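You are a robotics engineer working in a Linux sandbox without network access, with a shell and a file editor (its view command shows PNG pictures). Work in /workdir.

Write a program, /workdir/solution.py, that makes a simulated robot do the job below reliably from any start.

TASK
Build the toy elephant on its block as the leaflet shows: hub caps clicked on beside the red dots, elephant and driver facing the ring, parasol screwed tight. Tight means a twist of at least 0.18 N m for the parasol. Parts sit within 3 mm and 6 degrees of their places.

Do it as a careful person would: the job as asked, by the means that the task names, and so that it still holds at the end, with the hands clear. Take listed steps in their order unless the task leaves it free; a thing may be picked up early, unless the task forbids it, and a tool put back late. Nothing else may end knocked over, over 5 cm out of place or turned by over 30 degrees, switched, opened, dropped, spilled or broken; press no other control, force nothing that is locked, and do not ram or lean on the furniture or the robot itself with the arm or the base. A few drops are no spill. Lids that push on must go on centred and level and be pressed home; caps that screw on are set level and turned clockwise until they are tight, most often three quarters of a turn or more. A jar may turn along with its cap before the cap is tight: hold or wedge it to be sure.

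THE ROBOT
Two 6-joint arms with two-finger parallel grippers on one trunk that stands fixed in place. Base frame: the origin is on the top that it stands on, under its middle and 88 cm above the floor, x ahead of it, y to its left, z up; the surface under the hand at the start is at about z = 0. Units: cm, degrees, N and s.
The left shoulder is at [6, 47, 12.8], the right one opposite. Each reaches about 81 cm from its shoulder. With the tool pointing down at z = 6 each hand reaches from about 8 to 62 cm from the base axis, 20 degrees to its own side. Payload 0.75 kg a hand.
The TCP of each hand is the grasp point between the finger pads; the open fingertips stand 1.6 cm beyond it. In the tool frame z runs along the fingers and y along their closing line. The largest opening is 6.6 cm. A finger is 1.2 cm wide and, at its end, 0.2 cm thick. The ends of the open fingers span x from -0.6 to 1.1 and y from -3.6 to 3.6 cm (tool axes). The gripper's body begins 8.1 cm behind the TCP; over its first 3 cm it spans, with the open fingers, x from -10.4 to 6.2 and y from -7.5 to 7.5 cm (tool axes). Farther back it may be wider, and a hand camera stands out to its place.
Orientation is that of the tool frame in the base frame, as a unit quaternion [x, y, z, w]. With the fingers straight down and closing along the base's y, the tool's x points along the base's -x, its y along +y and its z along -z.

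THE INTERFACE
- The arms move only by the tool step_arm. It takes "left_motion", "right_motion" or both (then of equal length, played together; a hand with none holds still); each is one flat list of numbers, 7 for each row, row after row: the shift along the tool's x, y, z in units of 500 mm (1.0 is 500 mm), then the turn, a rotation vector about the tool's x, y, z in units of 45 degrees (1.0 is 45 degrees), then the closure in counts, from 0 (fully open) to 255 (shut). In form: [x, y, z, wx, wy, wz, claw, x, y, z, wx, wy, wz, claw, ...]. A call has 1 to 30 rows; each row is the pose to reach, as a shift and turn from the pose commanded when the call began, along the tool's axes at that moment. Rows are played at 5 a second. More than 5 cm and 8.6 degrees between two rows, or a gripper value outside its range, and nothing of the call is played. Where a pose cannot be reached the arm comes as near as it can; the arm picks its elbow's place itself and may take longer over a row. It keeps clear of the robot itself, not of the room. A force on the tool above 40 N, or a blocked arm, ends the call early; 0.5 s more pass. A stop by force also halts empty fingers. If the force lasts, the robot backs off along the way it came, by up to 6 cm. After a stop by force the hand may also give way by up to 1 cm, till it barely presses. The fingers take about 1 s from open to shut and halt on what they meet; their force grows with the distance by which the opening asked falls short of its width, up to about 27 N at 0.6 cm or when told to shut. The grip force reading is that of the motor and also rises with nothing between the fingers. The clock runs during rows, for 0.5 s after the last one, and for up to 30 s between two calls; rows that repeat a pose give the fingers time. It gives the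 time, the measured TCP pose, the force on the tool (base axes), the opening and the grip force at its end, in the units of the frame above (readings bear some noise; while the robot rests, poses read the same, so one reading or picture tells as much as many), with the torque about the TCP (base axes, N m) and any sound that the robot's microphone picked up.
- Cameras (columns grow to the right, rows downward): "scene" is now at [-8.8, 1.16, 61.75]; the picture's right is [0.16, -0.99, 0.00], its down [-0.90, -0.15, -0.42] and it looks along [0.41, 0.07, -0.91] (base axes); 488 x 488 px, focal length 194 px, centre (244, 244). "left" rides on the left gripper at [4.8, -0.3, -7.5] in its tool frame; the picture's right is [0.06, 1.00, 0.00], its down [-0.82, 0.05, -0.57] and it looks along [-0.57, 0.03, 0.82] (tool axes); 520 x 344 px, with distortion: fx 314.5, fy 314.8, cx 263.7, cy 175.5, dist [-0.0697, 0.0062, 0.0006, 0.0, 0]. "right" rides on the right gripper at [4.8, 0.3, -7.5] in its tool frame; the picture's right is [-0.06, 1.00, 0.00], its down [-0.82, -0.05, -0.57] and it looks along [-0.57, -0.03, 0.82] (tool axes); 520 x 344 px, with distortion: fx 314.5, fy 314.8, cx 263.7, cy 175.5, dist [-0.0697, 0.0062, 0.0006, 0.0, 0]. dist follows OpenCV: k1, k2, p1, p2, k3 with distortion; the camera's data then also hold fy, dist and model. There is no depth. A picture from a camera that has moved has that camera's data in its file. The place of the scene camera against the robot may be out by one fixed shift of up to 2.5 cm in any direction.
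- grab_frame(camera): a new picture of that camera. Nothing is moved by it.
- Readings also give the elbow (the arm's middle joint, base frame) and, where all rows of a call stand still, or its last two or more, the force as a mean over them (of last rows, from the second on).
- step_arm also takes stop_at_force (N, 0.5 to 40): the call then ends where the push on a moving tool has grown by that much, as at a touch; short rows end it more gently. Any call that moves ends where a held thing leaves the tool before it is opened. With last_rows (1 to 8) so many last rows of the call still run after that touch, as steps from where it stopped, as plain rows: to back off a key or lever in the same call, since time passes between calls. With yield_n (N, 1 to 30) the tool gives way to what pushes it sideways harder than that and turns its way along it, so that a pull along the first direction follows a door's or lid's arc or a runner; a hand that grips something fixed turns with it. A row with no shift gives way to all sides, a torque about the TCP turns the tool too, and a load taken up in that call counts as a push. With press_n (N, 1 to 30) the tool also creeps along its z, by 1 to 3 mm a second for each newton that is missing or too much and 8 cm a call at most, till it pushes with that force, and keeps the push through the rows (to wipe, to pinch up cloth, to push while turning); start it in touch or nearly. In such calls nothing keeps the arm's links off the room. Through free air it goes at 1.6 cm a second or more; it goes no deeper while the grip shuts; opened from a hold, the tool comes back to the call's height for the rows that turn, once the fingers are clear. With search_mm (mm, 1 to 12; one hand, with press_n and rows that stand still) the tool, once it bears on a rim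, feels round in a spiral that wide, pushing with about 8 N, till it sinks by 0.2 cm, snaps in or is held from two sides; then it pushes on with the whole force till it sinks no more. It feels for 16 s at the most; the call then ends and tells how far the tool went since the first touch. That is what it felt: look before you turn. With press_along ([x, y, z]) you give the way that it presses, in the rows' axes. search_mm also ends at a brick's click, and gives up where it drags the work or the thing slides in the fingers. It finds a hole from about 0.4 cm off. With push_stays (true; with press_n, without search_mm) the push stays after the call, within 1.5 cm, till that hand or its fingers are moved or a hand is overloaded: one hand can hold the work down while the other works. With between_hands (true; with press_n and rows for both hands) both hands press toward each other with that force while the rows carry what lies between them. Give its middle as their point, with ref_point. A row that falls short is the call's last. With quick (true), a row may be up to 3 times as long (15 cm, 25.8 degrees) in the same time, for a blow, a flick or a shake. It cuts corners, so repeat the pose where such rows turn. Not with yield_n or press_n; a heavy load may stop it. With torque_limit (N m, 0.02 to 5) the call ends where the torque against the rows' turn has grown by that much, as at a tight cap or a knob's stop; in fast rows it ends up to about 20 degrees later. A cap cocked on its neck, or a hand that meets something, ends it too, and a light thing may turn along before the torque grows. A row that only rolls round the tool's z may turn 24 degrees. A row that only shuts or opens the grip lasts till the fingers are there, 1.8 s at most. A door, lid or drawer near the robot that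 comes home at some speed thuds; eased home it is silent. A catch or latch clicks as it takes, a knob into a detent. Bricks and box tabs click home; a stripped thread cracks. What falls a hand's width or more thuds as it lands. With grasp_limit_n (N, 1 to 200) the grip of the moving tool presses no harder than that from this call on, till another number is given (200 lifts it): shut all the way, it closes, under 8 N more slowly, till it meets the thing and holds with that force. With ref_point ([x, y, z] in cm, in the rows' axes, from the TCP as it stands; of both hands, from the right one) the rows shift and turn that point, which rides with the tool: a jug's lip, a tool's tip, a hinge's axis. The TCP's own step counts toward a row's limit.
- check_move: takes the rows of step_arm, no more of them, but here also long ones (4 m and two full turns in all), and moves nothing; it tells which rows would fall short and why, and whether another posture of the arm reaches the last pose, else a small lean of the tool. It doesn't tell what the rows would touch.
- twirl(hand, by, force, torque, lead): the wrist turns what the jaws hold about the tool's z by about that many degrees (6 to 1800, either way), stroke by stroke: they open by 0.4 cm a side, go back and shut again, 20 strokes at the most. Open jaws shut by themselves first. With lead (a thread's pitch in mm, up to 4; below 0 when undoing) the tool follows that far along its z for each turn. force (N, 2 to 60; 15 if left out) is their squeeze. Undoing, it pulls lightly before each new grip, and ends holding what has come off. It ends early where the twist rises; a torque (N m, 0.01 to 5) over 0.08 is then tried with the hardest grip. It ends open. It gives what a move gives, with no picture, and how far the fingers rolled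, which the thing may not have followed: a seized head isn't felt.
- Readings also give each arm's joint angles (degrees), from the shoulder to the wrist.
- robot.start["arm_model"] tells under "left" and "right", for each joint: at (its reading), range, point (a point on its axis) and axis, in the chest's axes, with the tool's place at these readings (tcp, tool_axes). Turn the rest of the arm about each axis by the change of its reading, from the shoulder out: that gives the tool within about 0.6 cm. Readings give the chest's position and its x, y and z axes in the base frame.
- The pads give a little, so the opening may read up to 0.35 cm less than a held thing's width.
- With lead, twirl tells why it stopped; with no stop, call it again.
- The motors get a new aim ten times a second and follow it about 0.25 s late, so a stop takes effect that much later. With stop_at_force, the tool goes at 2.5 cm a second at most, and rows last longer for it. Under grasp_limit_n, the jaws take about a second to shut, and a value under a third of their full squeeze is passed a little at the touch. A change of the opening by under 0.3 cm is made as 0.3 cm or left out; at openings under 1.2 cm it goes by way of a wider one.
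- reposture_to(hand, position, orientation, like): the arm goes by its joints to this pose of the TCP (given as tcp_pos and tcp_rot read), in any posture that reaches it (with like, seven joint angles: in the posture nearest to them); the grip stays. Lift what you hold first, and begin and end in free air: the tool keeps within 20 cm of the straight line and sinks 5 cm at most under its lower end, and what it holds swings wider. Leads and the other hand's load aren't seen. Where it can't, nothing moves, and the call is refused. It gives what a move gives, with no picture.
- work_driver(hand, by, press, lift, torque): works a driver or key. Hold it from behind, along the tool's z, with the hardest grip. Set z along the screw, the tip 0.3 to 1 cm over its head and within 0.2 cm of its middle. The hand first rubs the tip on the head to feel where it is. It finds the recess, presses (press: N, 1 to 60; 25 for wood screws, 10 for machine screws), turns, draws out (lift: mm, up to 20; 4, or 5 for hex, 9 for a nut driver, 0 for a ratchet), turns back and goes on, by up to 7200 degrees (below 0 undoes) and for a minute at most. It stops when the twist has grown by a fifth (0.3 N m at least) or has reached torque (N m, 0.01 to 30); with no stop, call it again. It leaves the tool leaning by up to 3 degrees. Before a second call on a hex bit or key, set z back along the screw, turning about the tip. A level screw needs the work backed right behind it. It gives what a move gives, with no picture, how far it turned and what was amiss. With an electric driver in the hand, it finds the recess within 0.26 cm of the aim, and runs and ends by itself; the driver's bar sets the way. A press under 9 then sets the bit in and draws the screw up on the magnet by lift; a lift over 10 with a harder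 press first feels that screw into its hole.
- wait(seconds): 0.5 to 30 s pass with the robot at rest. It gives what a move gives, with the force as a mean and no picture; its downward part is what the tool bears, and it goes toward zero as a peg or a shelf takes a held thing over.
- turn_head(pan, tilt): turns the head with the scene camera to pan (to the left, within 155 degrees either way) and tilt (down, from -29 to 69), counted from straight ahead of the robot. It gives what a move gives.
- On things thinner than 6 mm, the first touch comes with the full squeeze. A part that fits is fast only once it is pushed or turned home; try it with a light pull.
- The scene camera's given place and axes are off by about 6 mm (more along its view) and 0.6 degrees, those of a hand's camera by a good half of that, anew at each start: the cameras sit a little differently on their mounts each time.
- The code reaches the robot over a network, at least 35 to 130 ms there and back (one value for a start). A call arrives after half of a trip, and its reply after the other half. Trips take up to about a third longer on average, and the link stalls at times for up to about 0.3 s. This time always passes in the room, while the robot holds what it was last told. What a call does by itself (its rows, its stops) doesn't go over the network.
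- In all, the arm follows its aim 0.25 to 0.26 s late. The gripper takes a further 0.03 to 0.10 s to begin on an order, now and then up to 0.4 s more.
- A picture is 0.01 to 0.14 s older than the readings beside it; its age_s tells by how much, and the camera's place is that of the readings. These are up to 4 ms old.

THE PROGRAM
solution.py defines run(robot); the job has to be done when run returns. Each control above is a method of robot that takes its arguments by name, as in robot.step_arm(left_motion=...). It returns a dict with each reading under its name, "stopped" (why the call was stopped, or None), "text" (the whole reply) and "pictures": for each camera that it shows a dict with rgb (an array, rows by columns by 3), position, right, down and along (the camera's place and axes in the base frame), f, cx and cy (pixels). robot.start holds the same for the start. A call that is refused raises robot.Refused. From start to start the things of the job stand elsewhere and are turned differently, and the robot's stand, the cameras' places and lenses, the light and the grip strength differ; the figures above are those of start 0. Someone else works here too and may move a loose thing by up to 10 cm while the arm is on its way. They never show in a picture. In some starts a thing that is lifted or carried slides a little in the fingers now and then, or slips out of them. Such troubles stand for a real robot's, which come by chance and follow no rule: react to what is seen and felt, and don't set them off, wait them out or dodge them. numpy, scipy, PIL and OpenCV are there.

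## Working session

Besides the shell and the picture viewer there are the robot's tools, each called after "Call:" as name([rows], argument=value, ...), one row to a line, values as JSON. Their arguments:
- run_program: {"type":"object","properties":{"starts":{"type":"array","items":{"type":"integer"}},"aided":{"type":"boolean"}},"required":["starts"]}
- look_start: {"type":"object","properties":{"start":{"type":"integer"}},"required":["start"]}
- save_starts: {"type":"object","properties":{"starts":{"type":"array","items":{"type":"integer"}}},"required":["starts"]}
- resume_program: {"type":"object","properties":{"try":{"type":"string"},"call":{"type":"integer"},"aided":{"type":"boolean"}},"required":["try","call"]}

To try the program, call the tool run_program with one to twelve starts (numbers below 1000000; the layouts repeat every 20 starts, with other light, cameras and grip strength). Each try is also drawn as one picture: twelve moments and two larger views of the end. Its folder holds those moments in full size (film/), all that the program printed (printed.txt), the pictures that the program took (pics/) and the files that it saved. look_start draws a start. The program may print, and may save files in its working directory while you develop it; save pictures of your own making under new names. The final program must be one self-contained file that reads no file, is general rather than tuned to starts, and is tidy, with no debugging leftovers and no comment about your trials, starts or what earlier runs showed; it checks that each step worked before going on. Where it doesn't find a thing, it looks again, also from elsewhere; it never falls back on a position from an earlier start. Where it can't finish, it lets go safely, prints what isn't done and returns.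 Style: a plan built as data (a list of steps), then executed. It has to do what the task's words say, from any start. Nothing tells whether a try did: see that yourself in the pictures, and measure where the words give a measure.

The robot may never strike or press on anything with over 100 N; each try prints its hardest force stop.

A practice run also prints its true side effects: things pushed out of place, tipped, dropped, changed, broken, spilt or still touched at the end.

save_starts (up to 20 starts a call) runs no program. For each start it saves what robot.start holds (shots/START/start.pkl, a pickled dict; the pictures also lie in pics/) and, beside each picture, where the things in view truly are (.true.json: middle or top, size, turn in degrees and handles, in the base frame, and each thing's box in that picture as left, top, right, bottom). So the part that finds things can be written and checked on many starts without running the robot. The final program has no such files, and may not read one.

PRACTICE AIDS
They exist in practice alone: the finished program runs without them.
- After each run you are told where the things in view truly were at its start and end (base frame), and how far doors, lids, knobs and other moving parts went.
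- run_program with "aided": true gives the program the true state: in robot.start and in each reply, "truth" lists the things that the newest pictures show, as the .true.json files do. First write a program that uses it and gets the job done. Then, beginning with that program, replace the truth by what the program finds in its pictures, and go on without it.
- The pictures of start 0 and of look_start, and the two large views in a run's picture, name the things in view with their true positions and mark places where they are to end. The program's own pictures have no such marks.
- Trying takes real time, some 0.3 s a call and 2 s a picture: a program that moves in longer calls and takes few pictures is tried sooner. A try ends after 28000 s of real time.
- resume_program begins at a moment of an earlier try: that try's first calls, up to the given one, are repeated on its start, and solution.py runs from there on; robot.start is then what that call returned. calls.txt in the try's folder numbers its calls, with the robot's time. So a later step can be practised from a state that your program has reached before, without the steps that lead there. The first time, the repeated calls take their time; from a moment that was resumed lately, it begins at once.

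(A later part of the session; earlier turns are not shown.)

```bash
cd /workdir; cat src/j_handling.py src/l_builder.py src/m_plan.py
```

```text
# ---------------------------------------------------------------- taking things up and putting them down

SLIDE = spread_of(0.3, 6)
CREEP = spread_of(0.015, 0.15)
FIXTURES = ("rest", "rack", "holder")
LIFT = 4 * Z
Stop = namedtuple("Stop", "pose costs extra")
Relay = namedtuple("Relay", "cost hold pose")


def lane_solids():
    """The space beside the cart through which the axles, wheels and caps come."""
    return [box((-8.5, -11, -3.6), (8.5, 16, 0))]


class Handler:
    """Moves things about on the table."""

    def __init__(self, robot):
        self.scene = Scene()
        self.hands = [Hand(robot, self.scene, side) for side in SIDES]
        self.eyes = Eyes(robot, self.scene)

    def costs_at(self, thing, pose, way=LIFT, gap=PICK_GAP, but=()):
        return {hand: grip_costs(hand, thing, pose, way, gap, but) for hand in self.hands}

    def see(self, hand, thing):
        """Makes sure by a look that a thing still lies where it did."""
        slacks = {thing: spread_of(0.4, 5)}
        if thing.parent and thing.parent.name in FIXTURES:
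            slacks[thing.parent] = spread_of((0.4, 0.4, 0.02), (0.1, 0.1, 3))
        if self.eyes.look(hand, slacks).get(thing) is False:
            raise Trouble(f"the {thing.name} is not where it was")

    def watch(self, hand, observer=None):
        """Measures the held thing and all round it."""
        thing = hand.held
        if not hand.holds():
            raise Trouble(f"the {thing.name} has left the fingers")
        pads = apply(inv(thing.local), (0.3, 0, 1))
        self.scene.loosen(thing, spread_about(pads, CREEP))
        for viewer in filter(None, (hand, observer)):
            self.eyes.look(viewer, {thing: spread_about(pads, SLIDE)})
        thing.last_seen = thing.pose

    def approach(self, thing, hold):
        """Brings the open fingers round a thing."""
        hand, grip = hold.hand, hold.grip
        if hold.cost == np.inf:
            raise Trouble(f"no hand finds a grip on the {thing.name}")

        def tool(back=0.0):
            return thing.pose @ hold.turned @ grip.pose @ shift(0, 0, -back)

        hand.other.park()
        opening = hand.widest_opening(tool(2.2), grip.width, PICK_GAP, [thing])
        hand.travel_to(hand.joints_to(tool(STAND_OFF)), opening=opening)
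        self.see(hand, thing)
        hand.settle(tool(2.2), within=0.3)
        self.see(hand, thing)
        hand.grip(hand.widest_opening(tool(), grip.width, PICK_GAP, [thing]))
        hand.settle(tool(), within=0.2, pace=0.2)
        self.see(hand, thing)
        hand.settle(tool(), within=0.13, pace=0.2)

    def grasp(self, thing, hold):
        scene, hand, grip = self.scene, hold.hand, hold.grip
        self.approach(thing, hold)
        hand.grip(0)
        if abs(hand.opening - grip.width) > 0.45:
            raise Trouble(f"the fingers missed the {thing.name}")
        scene.attach(thing, hand.tool)
        hand.held, hand.width, thing.last_seen = thing, hand.opening, thing.pose
        middle, across = apply(hold.turned, grip.middle), thing.local[1, :3]
        scene.loosen(thing, spread_about(middle, spread_of(0.1, 2.5)))
        scene.constrain(hand.tool, thing, np.r_[across, np.radians(np.cross(middle, across))],
                        -apply(thing.local, middle)[1], 0.05)
        return hand

    def pick(self, thing, hold):
        hand = self.grasp(thing, hold)
        hand.glide(shift(LIFT) @ hand.tool.pose, 0.25)
        self.watch(hand)
        return hand

    def let_go(self, hand, base=None):
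        """Opens the fingers and backs off; from then on the thing rides on this base."""
        hand.relax()
        opening = hand.widest_opening(hand.tool.pose, hand.opening, 0.4, [])
        self.scene.attach(hand.held, base)
        hand.held = None
        hand.grip(opening)
        hand.glide(hand.tool.pose @ shift(0, 0, -STAND_OFF), 0.25)

    def best_turn(self, hand, pose, way):
        """Of the held thing's look-alike turns, the one with which it best comes to a pose."""
        thing = hand.held
        costs = hold_costs(hand, pose @ look_alikes(thing) @ inv(thing.local), hand.opening, way, [], least=-0.05)
        if costs.min() == np.inf:
            raise Trouble(f"the {hand.side} hand cannot bring the {thing.name} there in this grip")
        return look_alikes(thing)[costs.argmin()]

    def put_down(self, hand, pose):
        thing = hand.held
        pose = pose @ self.best_turn(hand, pose, LIFT)
        hand.travel_to(hand.joints_to(shift(0, 0, 3) @ pose @ inv(thing.local)))
        self.watch(hand)
        hand.settle(shift(0, 0, 0.6) @ pose @ inv(thing.local), within=0.2)
        hand.glide(shift(0, 0, -0.15) @ pose @ inv(thing.local), 0.1, free=False)
        self.let_go(hand)
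        pose = shift(0, 0, -apply(thing.pose, thing.shape.vertices)[:, 2].min()) @ thing.pose
        self.scene.reset(thing, None, pose, thing.on_table(pose, 0.5, 6) + spread_of(0.05, 2))
        self.see(hand, thing)

    def free_poses(self, thing, up):
        """Poses for a thing on the table, out of the way and with room round them, the most promising first."""
        spins = thing.kind.spins if abs(up[2]) == 1 else 1
        yaws = np.arange(0, 360 / spins, 30) if spins else [0]
        places = np.array(list(product(np.arange(6, 50, 3.0), np.arange(-39, 40, 3.0), [0])))
        bodies = self.scene.obstacles(self.scene.family(thing)) + [(shape_of(lane_solids), self.scene["cart"].pose)]
        field = room_among(bodies, places + 2 * Z, 0, 20)
        field[apply(inv(self.scene["leaflet"].pose), places)[:, 0] > -10] = 0
        reaches = np.array([norm(places - shoulder * (1, 1, 0), axis=1) for shoulder in SHOULDER.values()])
        worth = np.minimum(field - thing.shape.radius, 5) - 0.4 * np.maximum(reaches - 50, 0).max(0) \
            - 0.5 * np.maximum(28 - reaches, 0).max(0)
        taken, balls = [], shape_balls(thing.shape)
        for room, k in product((1.8, 1.0), np.argsort(-worth)):
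            if field[k] > 3 and all(norm(places[k] - place) > 6 for place in taken):
                poses = [shift(places[k]) @ rz(yaw) @ thing.resting(up) for yaw in yaws]
                poses = [pose for pose in poses if room_among(bodies, apply(pose, balls[:, :3]), 0, 3).min() > room]
                if poses:
                    taken.append(places[k])
                    yield poses

    def set_aside(self, hand):
        """Puts the held thing down at the first free place to which the hand can bring it."""
        thing = hand.held
        for up, drop in product([*thing.kind.ups, thing.pose[2, :3]], (0, 0.4, 1.0)):
            for pose in chain(*islice(self.free_poses(thing, up), 8)):
                tools = shift(0, 0, drop) @ pose @ look_alikes(thing) @ inv(thing.local)
                if hold_costs(hand, tools, hand.opening + PICK_GAP, LIFT, []).min() < 12:
                    return self.put_down(hand, shift(0, 0, drop) @ pose)
        raise Trouble(f"there is no place to put the {thing.name} down")

    def plan_relay(self, thing, pick_costs, place_costs):
        """Where to put a thing down so that it can be taken anew, for its place or for further stops on its way."""
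        stops, best = [], Relay(np.inf, None, None)

        def onward(stop):
            return stop.extra + best_hold(thing, stop.costs, place_costs).cost

        def by_way_of(stop):
            hold = best_hold(thing, pick_costs, stop.costs)
            return Relay(hold.cost + onward(stop), hold, stop.pose)

        for rank, up in enumerate(thing.kind.ups):
            for count, poses in enumerate(islice(self.free_poses(thing, up), 5 if rank else 14)):
                stops += [Stop(pose, self.costs_at(thing, pose), 2 * rank) for pose in poses]
                best = min(best, *map(by_way_of, stops[-len(poses):]), key=attrgetter("cost"))
                if best.cost < 2 + count + 2 * rank:
                    return best
        for _ in range(2):
            if stops and best.cost == np.inf:
                place_costs = {hand: np.hstack([stop.costs[hand] + onward(stop) for stop in stops])
                               for hand in self.hands}
                best = min(map(by_way_of, stops), key=attrgetter("cost"))
        return best

    def relay(self, thing, place_costs, unless=np.inf):
        """Puts a thing down where it can be taken in a better grip, unless that costs too much; tells if it did."""
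        cost, hold, pose = self.plan_relay(thing, self.costs_at(thing, thing.pose), place_costs)
        if cost < unless:
            self.put_down(self.pick(thing, hold), pose)
        return cost < unless

    def slide_aside(self, fixture, middles, radii):
        """Slides a fixture just clear of these balls, and never far from where it was found; tells if it could."""
        family = self.scene.family(fixture)
        others = self.scene.obstacles(family)
        own = np.vstack([apply(member.pose, shape_balls(member.shape)[:, :3]) for member in family])
        for length, way in product((1.5, 2.2, 2.9, 3.6, 4.2), np.c_[circle(16), np.zeros(16)]):
            move = shift(length * way - fixture.slid)
            if room_among([(member.shape, move @ member.pose) for member in family], middles, radii, 1).min() > 0.7 \
                    and room_among(others, apply(move, own), 0, 1).min() > 0.7:
                hold = best_hold(fixture, self.costs_at(fixture, fixture.pose, move[:3, 3], but=family))
                if hold.cost < np.inf:
                    hand, fixture.slid = self.grasp(fixture, hold), length * way
                    hand.glide(move @ hand.tool.pose, 0.15, free=False)
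                    self.let_go(hand)
                    self.scene.loosen(fixture, spread_of((0.2, 0.2, 0.1), (1, 1, 2)))
                    self.see(hand, fixture)
                    return True
        return False


# ---------------------------------------------------------------- carrying out a plan

TRIES = 7


class Builder(Fitter):
    """Works through the steps in their order, checks each, and makes good what goes wrong."""

    def __init__(self, robot, plan):
        super().__init__(robot, plan)
        self.done = set()

    def sits(self, step, proud=0.25):
        left, aside, turned = self.misfit(step)
        return self.is_on(step) and left < proud and norm(aside) < 0.3 and turned < 6

    def inspect(self, step):
        """Looks at a fitted part from its side; one that is gone counts as lost."""
        part = self.scene[step.part]
        hand = self.eyes.go_and_see(part.middle, 17 + part.shape.radius, 45, self.way_in(step), self.scene.family(part))
        self.scene.loosen(part, spread_of((0.03, 0.03, 0.1), (0.5, 0.5, 2)))
        part.confirmed = not hand or self.eyes.look(hand, {part: SLIDE}).get(part) is not False
        if not part.confirmed:
            self.done -= {member.name for member in self.scene.family(part)}
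            self.scene.forget(part)

    def take_stock(self):
        """Looks again at all that is in doubt; gives the next step, if there is one."""
        if self.scene.heard("pop"):
            self.done -= {name for name, step in self.steps.items() if step.finish == "click"}
            raise Trouble("something was heard to come loose")
        self.eyes.survey()
        for step in self.steps.values():
            if self.is_on(step) and not self.scene[step.part].confirmed:
                self.inspect(step)
                if not self.is_on(step):
                    self.eyes.survey()
        return next((step for step in self.steps.values() if step.part not in self.done), None)

    def leave(self, hand, step):
        """Lets go of a part that holds on its base."""
        if step.finish == "click":
            self.done.add(step.part)
        self.let_go(hand, self.scene[step.base])

    def tighten(self, step):
        """Screws a part tight; if that drags round the part that it clamps, turns that back and tightens anew."""
        clamped = self.steps[step.clamps]
        self.screw(step)
        self.scene.loosen(self.scene[clamped.part], spread_of(0.05, (0.5, 0.5, 4)))
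        self.inspect(step)
        if self.misfit(clamped).turned > 5 and self.turn_back(clamped):
            self.screw(step)

    def carry_out(self, step):
        part, was_on = self.scene[step.part], self.is_on(step)
        if step.finish == "click" or not self.sits(step, step.proud):
            hand = self.fetch(step)
            loose = not was_on or self.withdraw(hand, step)
            if loose:
                self.mate(hand, step)
            self.leave(hand, step)
            if loose and step.backed:
                self.unbrace(hand.other, self.steps[step.base])
            self.scene.loosen(part, spread_of(0.08, 1))
            if not self.eyes.look(hand, {part: SLIDE}).get(part) or not self.sits(step, step.proud):
                self.inspect(step)
            if not self.sits(step, step.proud) and step.part not in self.done:
                raise Trouble(f"the {part.name} does not sit in its place")
        if step.finish == "screw":
            self.tighten(step)
        self.done.add(step.part)
        for hand in self.hands:
            hand.mishaps.clear()

    def note_loss(self, hand):
        """Takes a thing that has left the fingers to be on its base, back where it came from, or lost."""
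        scene, thing = self.scene, hand.held
        step, nest = self.steps[thing.name], NESTS.get(thing.name)
        hand.held, thing.confirmed = None, False
        for pose in (thing.last_seen, thing.pose):
            scene.reset(thing, None, pose, SLIDE)
            left, aside, _ = self.misfit(step)
            left *= self.way_in(step)[2] > -0.9
            if norm(aside) < 0.6 and left < step.travel:
                return scene.reset(thing, scene[step.base], shift(-step.way * left) @ step.seat, spread_of(0.15, 2))
            if nest and norm((pose - scene[nest[0]].pose @ nest[1])[:2, 3]) < 2.5:
                return scene.nest(thing, 4)
        scene.forget(thing)

    def free_hands(self):
        """Gets both hands empty and out of the work."""
        for hand in self.hands:
            if hand.held and hand.held.name in FIXTURES:
                self.let_go(hand)
            if hand.holds():
                step = self.steps[hand.held.name]
                left, aside, _ = self.misfit(step, step.tip)
                if left < step.travel + HOVER / 2 and norm(aside) < 1.5 and not self.withdraw(hand, step):
                    self.leave(hand, step)
            if hand.held and not hand.holds():
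                self.note_loss(hand)
        for hand in sorted(self.hands, key=Hand.holds):
            if hand.held:
                self.set_aside(hand)
            hand.retreat()

    def give_up(self, hand):
        """Lowers what a hand still holds until it touches, lets go of it and backs off."""
        with suppress(Trouble):
            if hand.held:
                drop = min(apply(hand.held.pose, hand.held.shape.vertices)[:, 2].min(), hand.tool.pose[2, 3] - 1)
                hand.glide(shift(0, 0, -drop) @ hand.tool.pose, 0.15, free=False, stop_at_force=10)
        with suppress(Trouble):
            if hand.held:
                self.let_go(hand)
            hand.retreat()

    def doubt(self, step):
        """Marks a part and its fixture to be looked at again, and the hands' postures to be avoided."""
        for hand in self.hands:
            hand.mishaps.append(hand.joints)
        part = self.scene[step.part]
        part.confirmed = False
        if part.parent in map(self.scene.__getitem__, FIXTURES):
            part.parent.confirmed = False

    def look_over(self):
        """Tells whether all the parts are still there."""
        for step in self.steps.values():
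            if self.is_on(step):
                self.inspect(step)
        return len(self.done) == len(self.steps)

    def build(self):
        """Tells what is not done in the end."""
        step, setbacks = None, Counter()
        for hand in self.hands:
            hand.take_aim(PARKED, like=np.insert(PARKED, 2, 0).tolist())
        while max(setbacks.values(), default=0) < TRIES:
            try:
                self.free_hands()
                step = self.take_stock()
                if step:
                    self.carry_out(step)
                elif self.look_over():
                    break
            except Trouble as trouble:
                print(f"Setback: {trouble}.")
                setbacks[step and step.part] += 1
                if step:
                    self.doubt(step)
        try:
            self.free_hands()
        except Trouble:
            for hand in self.hands:
                self.give_up(hand)
        return [name for name, step in self.steps.items() if name not in self.done or not self.sits(step, 0.3)]


# ---------------------------------------------------------------- the plan

PLAN = [
    *(Step(f"{end} axle", "cart", shift(4.42 * sign, 3.7, -1.35) @ rx(90), -Y, 8.35, (0, 0, 8.87), gap=-0.4, proud=0.8)
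      for end, sign in ENDS.items()),
    *(Step(f"{end} wheel", f"{end} axle", shift(0, 0, 7.42), -Z, 1.95, (0, 0, -0.5), backed=True, proud=0.4)
      for end in ENDS),
    *(Step(f"{end} cap", f"{end} axle", shift(0, 0, 7.97), -Z, 0.9, (0, 0, 0), backed=True, finish="click")
      for end in ENDS),
    Step("elephant", "cart", shift(0.19, 0, 0), -Z, 0.5, (0, 0, -0.5)),
    Step("saddle", "elephant", shift(0.1, 0, 7.83), -Z, 1.52, (0, 0, 0), askew=2.5),
    Step("seat", "elephant", shift(0.1, 0, 8.1), -Z, 1.25, (0, 0, 0)),
    Step("driver", "elephant", shift(-4.83, 0, 8.4), -Z, 0.68, (0, 0, 0), keyed=True),
    Step("parasol", "elephant", shift(0.12, 0, 8.45), -Z, 0.91, (0, 0, 0), proud=0.58, finish="screw",
         clamps="saddle"),
]


def run(robot):
    undone = Builder(robot, PLAN).build()
    print(f"Not done: {', '.join(undone)}." if undone else "The toy elephant is built.")
```

```bash
cd /workdir; cat src/k_builder.py
```

```text
# ---------------------------------------------------------------- fitting the parts

# A part goes to `seat` on `base`, the last `travel` cm along `way` (both in the base's frame); `tip` enters first.
# The fingers need `gap` more room than the part there. With `backed`, the other hand holds the base against the
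# push. Once let go, the part may stand `proud` by so much; `finish` tells how it is made fast. A `keyed` part looks
# nearly round but goes on only the right way round. A screw may drag along the part that it `clamps`, which
# is therefore set a little `askew`.
Step = namedtuple("Step", "part base seat way travel tip gap backed proud finish keyed clamps askew",
                  defaults=[0.0, False, 0.25, None, False, None, 0.0])
Misfit = namedtuple("Misfit", "left aside turned")
CART_PLAY = spread_of((0.06, 0.06, 0.01), (0.1, 0.1, 0.7))
HOVER, NEARLY = 0.9, 0.3
FINGERTIPS = np.array(list(product((-0.15, 0.85), (-0.15, 0.15), [1.6])))
THREAD = 1470  # degrees by which the parasol turns until it meets the seat
FREE_TWISTS = [0.05] * 8  # N m that it is taken to need while it runs freely, until more of that is felt
TIGHT, FIRM = 0.4, 0.58  # N m over that
TWIST_RATE = 0.015  # N m that a degree adds on the seat


def twist_needed(turned):
    """More is asked of a twist that comes too early for the seat, or that grows slowly as the parts give."""
    return TIGHT if -70 < turned - THREAD < 55 or turned > THREAD + 170 else FIRM


class Fitter(Handler):
    """Puts parts in their places."""

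    def __init__(self, robot, plan):
        super().__init__(robot)
        self.steps = {step.part: step for step in plan}
        self.screwed, self.twists = 0, list(FREE_TWISTS)

    def is_on(self, step):
        part = self.scene[step.part]
        return part.found and part.parent is self.scene[step.base]

    def base_pose(self, step):
        """Where a step's base is, or will be once it is fitted and pushed home itself."""
        below = self.steps.get(step.base)
        if below and not self.is_on(below):
            return self.seat_pose(below)
        return shift(self.misfit(below).left * self.way_in(below) if step.backed else 0) @ self.scene[step.base].pose

    def seat_pose(self, step, left=0.0):
        return self.base_pose(step) @ shift(-step.way * left) @ step.seat

    def way_in(self, step):
        return self.base_pose(step)[:3, :3] @ step.way

    def way_out(self, step):
        return -(step.travel + HOVER) * self.way_in(step)

    def misfit(self, step, point=(0, 0, 0)):
        """How far a part has yet to go, how a point of it lies off that line, and by how much it is turned."""
        part, seat = self.scene[step.part], self.scene[step.base].pose @ step.seat
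        pose = max((inv(seat) @ part.pose @ turned for turned in look_alikes(part)), key=np.trace)
        off, way = apply(pose, point) - point, step.way @ step.seat[:3, :3]
        aside = seat[:3, :3] @ (off - way * (off @ way))
        return Misfit(-off @ way, aside, norm(twist_of(pose)[3:5 + bool(part.kind.spins)]))

    def place_costs(self, step):
        return self.costs_at(self.scene[step.part], self.seat_pose(step, NEARLY), self.way_out(step), step.gap)

    def clear_way(self, part, pose, way, gap, stays=None):
        """Moves aside what hinders the hand that takes a part to or from a pose."""
        scene = self.scene
        loose = [thing for thing in scene.things.values() if thing.found and thing.parent is None
                 and thing.name not in STEADY and thing not in (part, stays)]
        hold = best_hold(part, self.costs_at(part, pose, way, gap, list(chain(*map(scene.family, loose)))))
        if hold.cost == np.inf:
            raise Trouble(f"no hand reaches the {part.name} or its place")
        plain = best_hold(part, self.costs_at(part, pose, way, gap))
        hold = plain if plain.cost < hold.cost + 2 else hold
        tool = pose @ hold.turned @ hold.grip.pose
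        tools = np.array([shift(way * share) @ tool for share in np.linspace(0, 1, 16)])
        load = (part, inv(hold.grip.pose))
        middles, radii = hold.hand.balls(hold.hand.joints_to(tools), hold.grip.width + PICK_GAP, load)
        for thing in loose:
            bodies = [(member.shape, member.pose) for member in scene.family(thing) if member is not part]
            room = room_among(bodies, middles, radii, 1).min()
            if room < 0.25:
                moved = self.slide_aside(thing, middles, radii) if thing.name in FIXTURES \
                    else self.relay(thing, self.place_costs(self.steps[thing.name]))
                if not moved and room < 0.05:
                    raise Trouble(f"the {thing.name} cannot be moved out of the way")

    def withdraw(self, hand, step):
        """Tries the held part with a light pull and, if it comes, draws it off its base; tells whether it came."""
        before = self.misfit(step).left
        hand.glide(shift(-1.1 * self.way_in(step)) @ hand.tool.pose, 0.15)
        self.scene.loosen(self.scene["cart"], CART_PLAY * 4)
        self.watch(hand)
        left = self.misfit(step).left
        if left < before + 0.7:
            return False
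        self.scene.heard("pop")
        if left < step.travel + HOVER:
            hand.glide(shift(self.way_out(step) + left * self.way_in(step)) @ hand.tool.pose, 0.2)
        return True

    def fetch(self, step):
        """Takes a part in a grip with which it can be fitted, and with its way free; gives the hand."""
        part = self.scene[step.part]
        self.clear_way(part, self.seat_pose(step, NEARLY), self.way_out(step), step.gap)
        place_costs = self.place_costs(step)
        if self.is_on(step):
            pick_costs = self.costs_at(part, part.pose, self.way_out(step), step.gap)
            return self.grasp(part, best_hold(part, pick_costs, place_costs))
        for enough in (best_hold(part, place_costs).cost + 6, *[np.inf] * 3):
            if step.keyed:
                self.eyes.study(part)
            if best_hold(part, self.costs_at(part, part.pose)).cost == np.inf:
                self.clear_way(part, part.pose, LIFT, PICK_GAP, stays=part.parent)
            hold = best_hold(part, self.costs_at(part, part.pose), place_costs)
            if hold.cost < enough or not self.relay(part, place_costs, unless=hold.cost - 5):
                break
        return self.pick(part, hold)

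    def brace(self, hand, step):
        """Sets a hand's shut fingertips behind a fitted axle's hub; gives a function that pushes there."""
        axle, way = self.scene[step.part], self.way_in(step)
        grid = np.array(list(product(range(-40, 41, 20), range(30, 71, 10), range(-90, 91, 45))))
        turns = [rz(heading(way) + aside) @ ry(-lean) @ DOWN @ rz(spin) for aside, lean, spin in grid]

        def tool(turned, left):
            reach = FINGERTIPS @ (way @ turned[:3, :3])
            touch = FINGERTIPS[reach > reach.max() - 0.05].mean(0)
            return shift(apply(self.seat_pose(step, left), (0, 0, -0.5))) @ turned @ shift(-touch)

        joints = hand.joints_to(np.array([[tool(turned, left) for turned in turns] for left in (0, 0.6, 4)]))
        room = np.min([hand.clearance(joints[0], 0, but=list(self.scene.things.values()), most=4) - 2,
                       2.5 * hand.clearance(joints[0], 0, but=[axle], alone=True),
                       2.5 * hand.clearance(joints[1], 0, alone=True),
                       hand.clearance(joints[2], FULL_OPENING, most=1.5)], 0)
        costs = hand.awkwardness(joints).max(0) + abs(grid - (0, 50, 0)) @ (0.08, 0.04, 0.02)
        costs += np.where(room > 0.3, 4 * np.maximum(1.5 - room, 0), np.inf)
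        if costs.min() == np.inf:
            raise Trouble(f"the {hand.side} hand cannot get behind the {axle.name}")
        turned = turns[costs.argmin()]
        self.scene.loosen(axle, spread_of((0.02, 0.02, 0.5), 0.2))
        hand.travel_to(hand.joints_to(tool(turned, max(self.misfit(step).left, 0) + 4)), opening=FULL_OPENING)
        self.see(hand, axle)
        nearer = np.array([tool(turned, self.misfit(step).left + gap) for gap in (4, 2.8, 2, 1.2)])
        rooms = hand.clearance(hand.joints_to(nearer), most=1.0, alone=True)
        hand.settle(nearer[np.count_nonzero(np.minimum.accumulate(rooms[1:]) > 0.6)], within=0.2)
        self.see(hand, axle)
        hand.grip(0)
        hand.settle(tool(turned, self.misfit(step).left + 0.8), within=0.2)
        hand.glide(tool(turned, -0.1), 0.12, free=False, force=way * 2)
        depth = (tool(turned, 0) - hand.tool.pose)[:3, 3] @ way
        if depth > 0.6:
            raise Trouble(f"the {axle.name} does not go home")
        if hand.error_at(tool(turned, depth), FINGERTIPS[0])[0] > 0.25:
            hand.settle(tool(turned, depth + 0.4), within=0.15, pace=0.15)

        def back(force):
            hand.glide(tool(turned, depth), 0.12, free=False, force=way * force)
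            self.scene.loosen(self.scene["cart"], CART_PLAY * 4)

        back(4)
        spin = rz(heading((inv(step.seat) @ axle.local)[:, 0]))
        self.scene.reset(axle, axle.parent, step.seat @ spin, spread_about((0, 0, 3.7), spread_of(0.04, (0.6, 0.6, 0))))
        return back

    def unbrace(self, hand, step):
        hand.relax()
        hand.glide(shift(-2.5 * self.way_in(step)) @ hand.tool.pose, 0.25)
        hand.grip(FULL_OPENING)
        self.scene.loosen(self.scene["cart"], CART_PLAY)
        self.eyes.look(hand)

    def mate(self, hand, step):
        """Brings the held part to its place and pushes it on."""
        part, base = hand.held, self.scene[step.base]
        turned = rz(step.askew) @ self.best_turn(hand, self.seat_pose(step, NEARLY), self.way_out(step))
        back, observer, aside = None, None, np.zeros(3)

        def tool(left):
            return shift(aside) @ self.seat_pose(step, left) @ turned @ inv(part.local)

        def line_up(left, within, pace):
            hand.settle(tool(left), apply(part.local @ inv(turned), step.tip), within, pace)
            self.watch(hand, observer)

        def push(left, force=0.0):
            hand.glide(tool(max(left, -0.15)), 0.12, free=False, force=self.way_in(step) * force)
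            self.scene.loosen(self.scene["cart"], CART_PLAY)
            self.watch(hand, observer)
            return self.misfit(step).left

        def probe(left):
            if hand.clearance(hand.joints_to(tool(NEARLY)), alone=True)[0] < -0.2:
                raise Trouble(f"the {part.name} has turned in the fingers")
            left = push(left)
            if hand.reply["stopped"]:
                raise Trouble(f"the {part.name} is blocked on its way in")
            return left

        def enter(offsets):
            """Pushes the tip in; if it butts on the rim, slides it to these offsets round the spot."""
            aside[:] = 0
            line_up(step.travel + 0.3, 0.08, 0.15)
            if norm(self.misfit(step, step.tip).aside) > 0.15:
                line_up(step.travel + 0.3, 0.08, 0.15)
            stall = probe(step.travel - 0.6)
            if stall < step.travel - 0.25:
                return True
            middle = -self.misfit(step, step.tip).aside
            for offset in offsets:
                aside[:] = middle + self.seat_pose(step)[:3, :2] @ offset
                if probe(stall - 0.45) < stall - 0.27:
                    aside[:] = self.misfit(step, step.tip).aside
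                    return True
            return False

        self.scene.heard("snap")
        self.screwed, self.twists = 0, list(FREE_TWISTS)
        above = hand.joints_to(np.array([shift(0, 0, up) @ tool(step.travel + HOVER) for up in (1.5, 0.7, 0)]))
        hand.travel_to(above[np.minimum(joint_room(above), 3).argmax()], 1.2)
        self.watch(hand)
        if step.backed:
            back = self.brace(hand.other, self.steps[step.base])
            self.watch(hand)
        line_up(step.travel + 0.8, 0.2, 0.3)
        for size in (0.2 * step.backed, 0.2, 0.33):
            if enter([(0, 0), *size * circle(int(32 * size))] if size else []):
                break
            if step.travel < 1.6 and not step.backed and not observer:
                entry = apply(self.seat_pose(step, step.travel), step.tip)
                observer = self.eyes.go_and_see(entry, 19, 35, unit(entry - hand.camera.pose[:3, 3]), [part, base])
        else:
            raise Trouble(f"the {part.name} does not go in")
        for left in np.arange(step.travel - 4.8, -4.4, -4.2):
            push(left)
        if step.finish == "click" and not self.scene.heard("snap"):
            for force in (6, 10, 14, 17, 20):
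                back(force + 4)
                if self.scene.heard("snap"):
                    return
                push(self.misfit(step).left - 0.1, force)
                if self.scene.heard("snap"):
                    return
                if hand.reply["stopped"]:
                    break
            back(0)
            if self.withdraw(hand, step):
                raise Trouble(f"the {part.name} does not click on")

    def plan_strokes(self, part):
        """The hold, and the arc from there in degrees, with which a hand best turns a part clockwise."""
        grips, turns, options = grips_of(part), look_alikes(part), []
        for hand, costs in self.costs_at(part, part.pose, Z, 1.2).items():
            for count in range(2, 11, 2):
                worst = np.max([np.roll(costs, k, 1) for k in range(count + 1)], 0)
                totals = worst + 2 * np.array([[grip.cost] for grip in grips]) + 24 / count
                grip, first = np.unravel_index(totals.argmin(), totals.shape)
                options.append((Hold(totals.min(), hand, grips[grip], turns[first]), 10 * count))
        return min(options, key=lambda option: option[0].cost)

    def screw(self, step):
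        """Turns a part that stands on its thread, stroke by stroke, until it is tight."""
        part = self.scene[step.part]
        hold, arc = self.plan_strokes(part)
        hand, spin = hold.hand, rz(heading(part.local[:, 0])) @ hold.turned

        def stroke(*span):
            seat = self.seat_pose(step, self.misfit(step).left) @ spin
            return hand.joints_to(np.array([seat @ rz(-angle) @ hold.grip.pose for angle in range(*span)]))

        def twist_missing():
            return twist_needed(self.screwed) - self.twists[-1] + np.median(self.twists)

        def turn_on():
            """Turns through one stroke, in steps that get shorter as the twist grows; tells whether it got tight."""
            angle = 0
            while angle < arc:
                end = min(angle + 2 * int(np.clip(twist_missing() / TWIST_RATE, 8, 28) / 2), arc)
                if not hand.follow(stroke(angle + 2, end + 1, 2), 1.1, free=False, force=-3 * Z):
                    raise Trouble(f"the {hand.side} hand was stopped as it turned the {part.name}")
                axis, self.screwed, angle = hand.tool.pose[:3, 2], self.screwed + end - angle, end
                self.twists.append(hand.torque @ axis / axis[2])
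                if twist_missing() < 0:
                    return True
            return False

        self.approach(part, hold)
        for _ in range(2200 // arc):
            hand.settle(hand.pose_at(stroke(1)[0]), within=0.12)
            hand.grip(0)
            if abs(hand.opening - hold.grip.width) > 0.45:
                raise Trouble(f"the fingers missed the {part.name}")
            tight = turn_on()
            hand.relax()
            hand.grip(FULL_OPENING)
            self.scene.loosen(self.scene["cart"], CART_PLAY)
            self.scene.loosen(part, spread_of((0.02, 0.02, 0.06), (0.3, 0.3, 0)))
            if tight:
                return hand.glide(hand.tool.pose @ shift(0, 0, -STAND_OFF), 0.25)
            hand.follow(stroke(arc, -1, -2))
            self.see(hand, part)
        raise Trouble(f"the {part.name} does not get tight")

    def turn_back(self, step):
        """Turns a fitted part back into its place, once the cart's play is taken up; tells whether it could."""
        part = self.scene[step.part]
        hold = best_hold(part, self.costs_at(part, part.pose, 0.1 * Z))
        if hold.cost == np.inf:
            return False
        hand = self.grasp(part, hold)
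        for _ in range(8):
            self.watch(hand)
            seat = self.seat_pose(step)
            angle = min((heading((inv(part.pose @ turned) @ seat)[:, 0]) for turned in look_alikes(part)), key=abs)
            if abs(angle) < 1.5:
                break
            hand.glide(seat @ rz(np.clip(1.3 * angle, -5, 5)) @ inv(seat) @ hand.tool.pose, 0.15, free=False)
            self.scene.loosen(self.scene["cart"], CART_PLAY * 16)
        self.let_go(hand, self.scene[step.base])
        return True
```

```bash
cd /workdir; cat dev/dry.py; cat dev/dryall.sh; cat dev/mk.py; cat dev/build.py; cat dev/chk.py
```

```text
"""dry.py layouts: the whole plan with a perfect robot and perfect knowledge; reports costs, relays and the least clearance"""
exec(open('/workdir/dev/truescene.py').read())
class Refused(Exception): pass
OUT=[]
def fake_play(self,aims,**o):
    self.aim=np.array(aims[-1]); STAT['rows']+=len(aims); STAT['calls']+=1
    return True
def fake_follow(self,path,pace=1.0,free=True,**o):
    p=spaced(self.side,np.vstack([self.joints,path]),pace); STAT['rows']+=len(p)+3; STAT['calls']+=1+len(p)//27
    fine=spaced(self.side,np.vstack([self.joints,path]),0.15,False)
    but=self.scene.family(self.held) if self.held else []
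    r=self.clearance(fine,but=but,alone=True).min(); r2=self.clearance(fine,but=list(self.scene.things.values())).min()
    if min(r,r2)<0.1 and not (sys._getframe(2).f_code.co_name in ('push','back','let_go','unbrace') and r2>0.1): OUT.append(f'<{self.side[0]} tight {r:.2f} {r2:.2f} {sys._getframe(1).f_code.co_name}/{sys._getframe(2).f_code.co_name}>')
    self.linkage.joints=np.array(path[-1]); self.linkage.correct(0); self.aim=self.joints
    return True
def fake_grip(self,opening,limit=200):
    self.opening=round(opening,2) if opening>0 else STAT['width']; STAT['calls']+=1; STAT['rows']+=6
Hand.play,Hand.follow,Hand.grip=fake_play,fake_follow,fake_grip
Hand.take_aim=lambda s,*a,**k:None
def fake_look(self,hand,slacks=None,**k):
    STAT['looks']+=1; self.scene.sounds='snap'
    return {t:True for t in self.scene.things.values()}
Eyes.look=fake_look
def fake_study(self,thing):
    OUT.append("study:%s"%bool(self.go_and_see(thing.middle, 14, 60, thing.pose[:3, 0], [thing])))
Eyes.study=fake_study
_g=Handler.grasp
def grasp(self,thing,hold):
    STAT['width']=hold.grip.width; g=hold.grip.pose
    OUT.append(f"{thing.name.replace('front ','f').replace('rear ','r')[:5]}:{hold.hand.side[0]}{hold.cost:.0f}/{np.degrees(np.arctan2(-g[0,2],-g[2,2])):.0f}")
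    return _g(self,thing,hold)
Handler.grasp=grasp
def fake_screw(self,step):
    part=self.scene[step.part]; hold,arc=self.plan_strokes(part); OUT.append(f'screw {hold.hand.side[0]}{hold.cost:.0f}/{arc}'); self.approach(part,hold)
Fitter.screw=fake_screw
Builder.tighten=lambda s,st:s.screw(st)
def dry(s,plan=PLAN):
    global STAT
    STAT=dict(rows=0,calls=0,looks=0); OUT.clear(); w=layout(s)
    if not w: return
    b=Builder.__new__(Builder); b.scene,b.hands,b.eyes=w[0],list(w[1:3]),w[3]; b.steps={st.part:st for st in PLAN}; b.done=set(); t0=time.time()
    try:
        for st in plan:
            for h in b.hands: h.park()
            b.carry_out(st)
    except Trouble as e: OUT.append(f'FAIL {st.part}: {e}')
    print(s,'%.0fs'%(time.time()-t0),' '.join(OUT),STAT['calls'],STAT['looks'],flush=True)
    return b
if __name__=='__main__':
    for s in map(int,sys.argv[1].split(',')): dry(s)
cd /workdir; (python3 dev/dry.py 0,1,2,3,4,5,6,7,8,9 > /tmp/o1 2>&1 &  python3 dev/dry.py 10,11,12,13,14,15,16,17,18,19 > /tmp/o2 2>&1; wait); cat /tmp/o1 /tmp/o2 | cut -c1-420
"""mk.py last [resume=run_dir:k | resume=run_dir:k:lookcall] [skip=..] [extra files]"""
import sys,subprocess,pickle
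last=int(sys.argv[1]); res=None; skip=[]; extra=[]; look=None
for a in sys.argv[2:]:
    if a.startswith('resume='):
        d,k,*l=a[7:].split(':'); res=f'/workdir/runs/{d}/states/{k}.pkl'
        if l: look=(f'/workdir/runs/{d}/looks/{l[0]}.pkl',int(l[0]))
        print('resume',d,'call',look[1] if l else pickle.load(open(res,'rb'))['calls'])
    elif a.startswith('skip='): skip=list(map(int,a[5:].split(',')))
    else: extra.append(a)
open('/tmp/cfg.py','w').write(f'LAST={last}\nRESUME={res!r}\nLOOK={look!r}\nSKIP={skip}\n')
subprocess.run(['python3','dev/build.py','dev/hooks.py','/tmp/cfg.py','dev/x_job.py',*extra])
"""build.py [extra files...]: solution.py = src/*.py + extra (dev hooks / experiments)"""
import glob,sys
text=''.join(open(f).read() for f in sorted(glob.glob('/workdir/src/*.py')))
text=text.rstrip('\n')+'\n'
for f in sys.argv[1:]: text+='\n\n'+open(f).read()
open('/workdir/solution.py','w').write(text); compile(text,'solution.py','exec'); print(len(text.splitlines()),'lines')
"""chk.py runs..: sounds, troubles, twist and the last measures of dev runs"""
import sys,re,glob
for pat in sys.argv[1:]:
  for run in sorted(glob.glob(f'/workdir/runs/{pat}*')):
    L=open(run+'/log.txt').read()
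    tw=[float(x) for x in re.findall(r'TWIST (\S+)',L)]
    ins={}
    for m in re.finditer(r'INSPECT ([a-z ]+) (\w+) \[(.*)\]',L): ins[m[1]]=[float(x) for x in m[3].split()]
    worst=[max(((v[k],n) for n,v in ins.items()),default=None) for k in range(3)]
    ev=[m[1]+':'+(m[3] or m[4] or m[5])[:46] for m in re.finditer(r"\[(\d+) \d+\] (REPLY \w+ None \{'heard': '(.*)'\}|TROUBLE (.*)|REPLY \w+ (stopped.*?:.{25}))",L)]
    print(run[14:],'twist',tw[-3:],len(tw),'worst',worst,ev)
```

```bash
cd /workdir; cat dev/hooks.py; ls runs | tail -20; du -sh runs; df -h /workdir /tmp | cat
```

```text
# ======== development hooks (never part of the final program)
import pickle, time, os, sys, traceback
np.set_printoptions(precision=2, suppress=True, linewidth=200)
LOG = open('log.txt', 'w', buffering=1)
def log(*a): print(f'[{DEV.calls} {DEV.clock:.0f}]', *a, file=LOG)
class DEV:
    calls = 0; clock = 0; looks = 0; job = None; cpu = 0
class Spy:
    def __init__(s, robot): s.r = robot; s.start = robot.start; s.Refused = robot.Refused
    def __getattr__(s, k):
        def f(**kw):
            r = getattr(s.r, k)(**kw); DEV.calls += 1; DEV.clock = r.get('clock', DEV.clock)
            known = ('stopped','text','clock','pictures','chest position','chest axes','head pan, tilt','truth','taken','stops so far')
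            odd = {a: b for a, b in r.items() if a not in known and 'joints allow' not in a and not a.split('_', 1)[-1] in ('tcp_pos','tcp_rot','ft_force','torque','opening','grip_force','joint angles','elbow','mean force','mean torque')}
            if r.get('stopped') or odd: log('REPLY', k, r.get('stopped'), odd)
            if k == 'grab_frame': DEV.frame = r['pictures'][kw['camera']]
            return r
        return f
def freeze(scene):
    idx = {id(n): i for i, n in enumerate(scene.nodes)}
    enc = lambda v: ('@node', idx[id(v)]) if isinstance(v, Node) else v
    skip = ('kind', 'shape', 'fit', 'slot', 'robot', 'scene', 'linkage', 'tool', 'camera', 'reply')
    d = lambda o: {k: enc(v) for k, v in vars(o).items() if k not in skip}
    return dict(cov=scene.cov.copy(), nodes=[d(n) for n in scene.nodes], hands={s: d(h) for s, h in scene.hands.items()})
def thaw(scene, st):
    dec = lambda v: scene.nodes[v[1]] if isinstance(v, tuple) and len(v) == 2 and isinstance(v[0], str) and v[0] == '@node' else v
    scene.cov = st['cov'].copy()
    for o, d in [*zip(scene.nodes, st['nodes']), *((scene.hands[s], st['hands'][s]) for s in SIDES)]:
        for k, v in d.items(): setattr(o, k, dec(v))
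def wrap_method(cls, name, after=None, before=None):
    f = getattr(cls, name)
    def g(self, *a, **k):
        b = before(self, *a, **k) if before else None
        r = f(self, *a, **k)
        if after: after(self, r, b, *a, **k)
        return r
    setattr(cls, name, g)
def _look_before(self, hand, slacks=None, **k):
    return pickle.dumps(freeze(self.scene)), {t.name: v for t, v in (slacks or {}).items()}, time.process_time()
def _look_after(self, seen, b, hand, slacks=None, **k):
    os.makedirs('looks', exist_ok=True)
    pickle.dump(dict(side=hand.side, before=b[0], slacks=b[1], after=freeze(self.scene), frame=DEV.frame), open(f'looks/{DEV.calls}.pkl', 'wb'))
    log('look', hand.side, ' '.join(f"{t.name.replace(' ','_')}:{t.fit.share:.2f}/{t.fit.points}{'' if v else '?' if v is None else '!'}" for t, v in seen.items()), 'cpu %.1f' % (time.process_time() - b[2]))
wrap_method(Eyes, 'look', _look_after, _look_before)
def _search_after(self, r, b, camera, picture, thing, **k):
    log('search', camera.name, thing.name, r, *((thing.middle, 'up', thing.pose[2, :3], 'share %.2f' % thing.fit.share) if r else ()))
    os.makedirs('looks', exist_ok=True)
    pickle.dump(dict(side=camera.name, before=b, thing=thing.name, after=freeze(self), frame=DEV.frame), open(f'looks/{DEV.calls}_{thing.name.replace(" ","_")}.pkl', 'wb'))
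wrap_method(Scene, 'search', _search_after, lambda self, *a, **k: pickle.dumps(freeze(self)))
_trouble_init = Trouble.__init__
def _ti(self, *a): _trouble_init(self, *a); log('TROUBLE', *a)
Trouble.__init__ = _ti
048_start100
048_start101
048_start102
048_start103
048_start104
048_start105
048_start106
048_start107
049_start105
050_start105
051_start102
052_start105
053_start108
053_start109
053_start110
053_start111
053_start112
053_start113
053_start114
053_start115
12G	runs
Filesystem      Size  Used Avail Use% Mounted on
/dev/vda        252G   14G   68G  17% /
/dev/vda        252G   14G   68G  17% /
```

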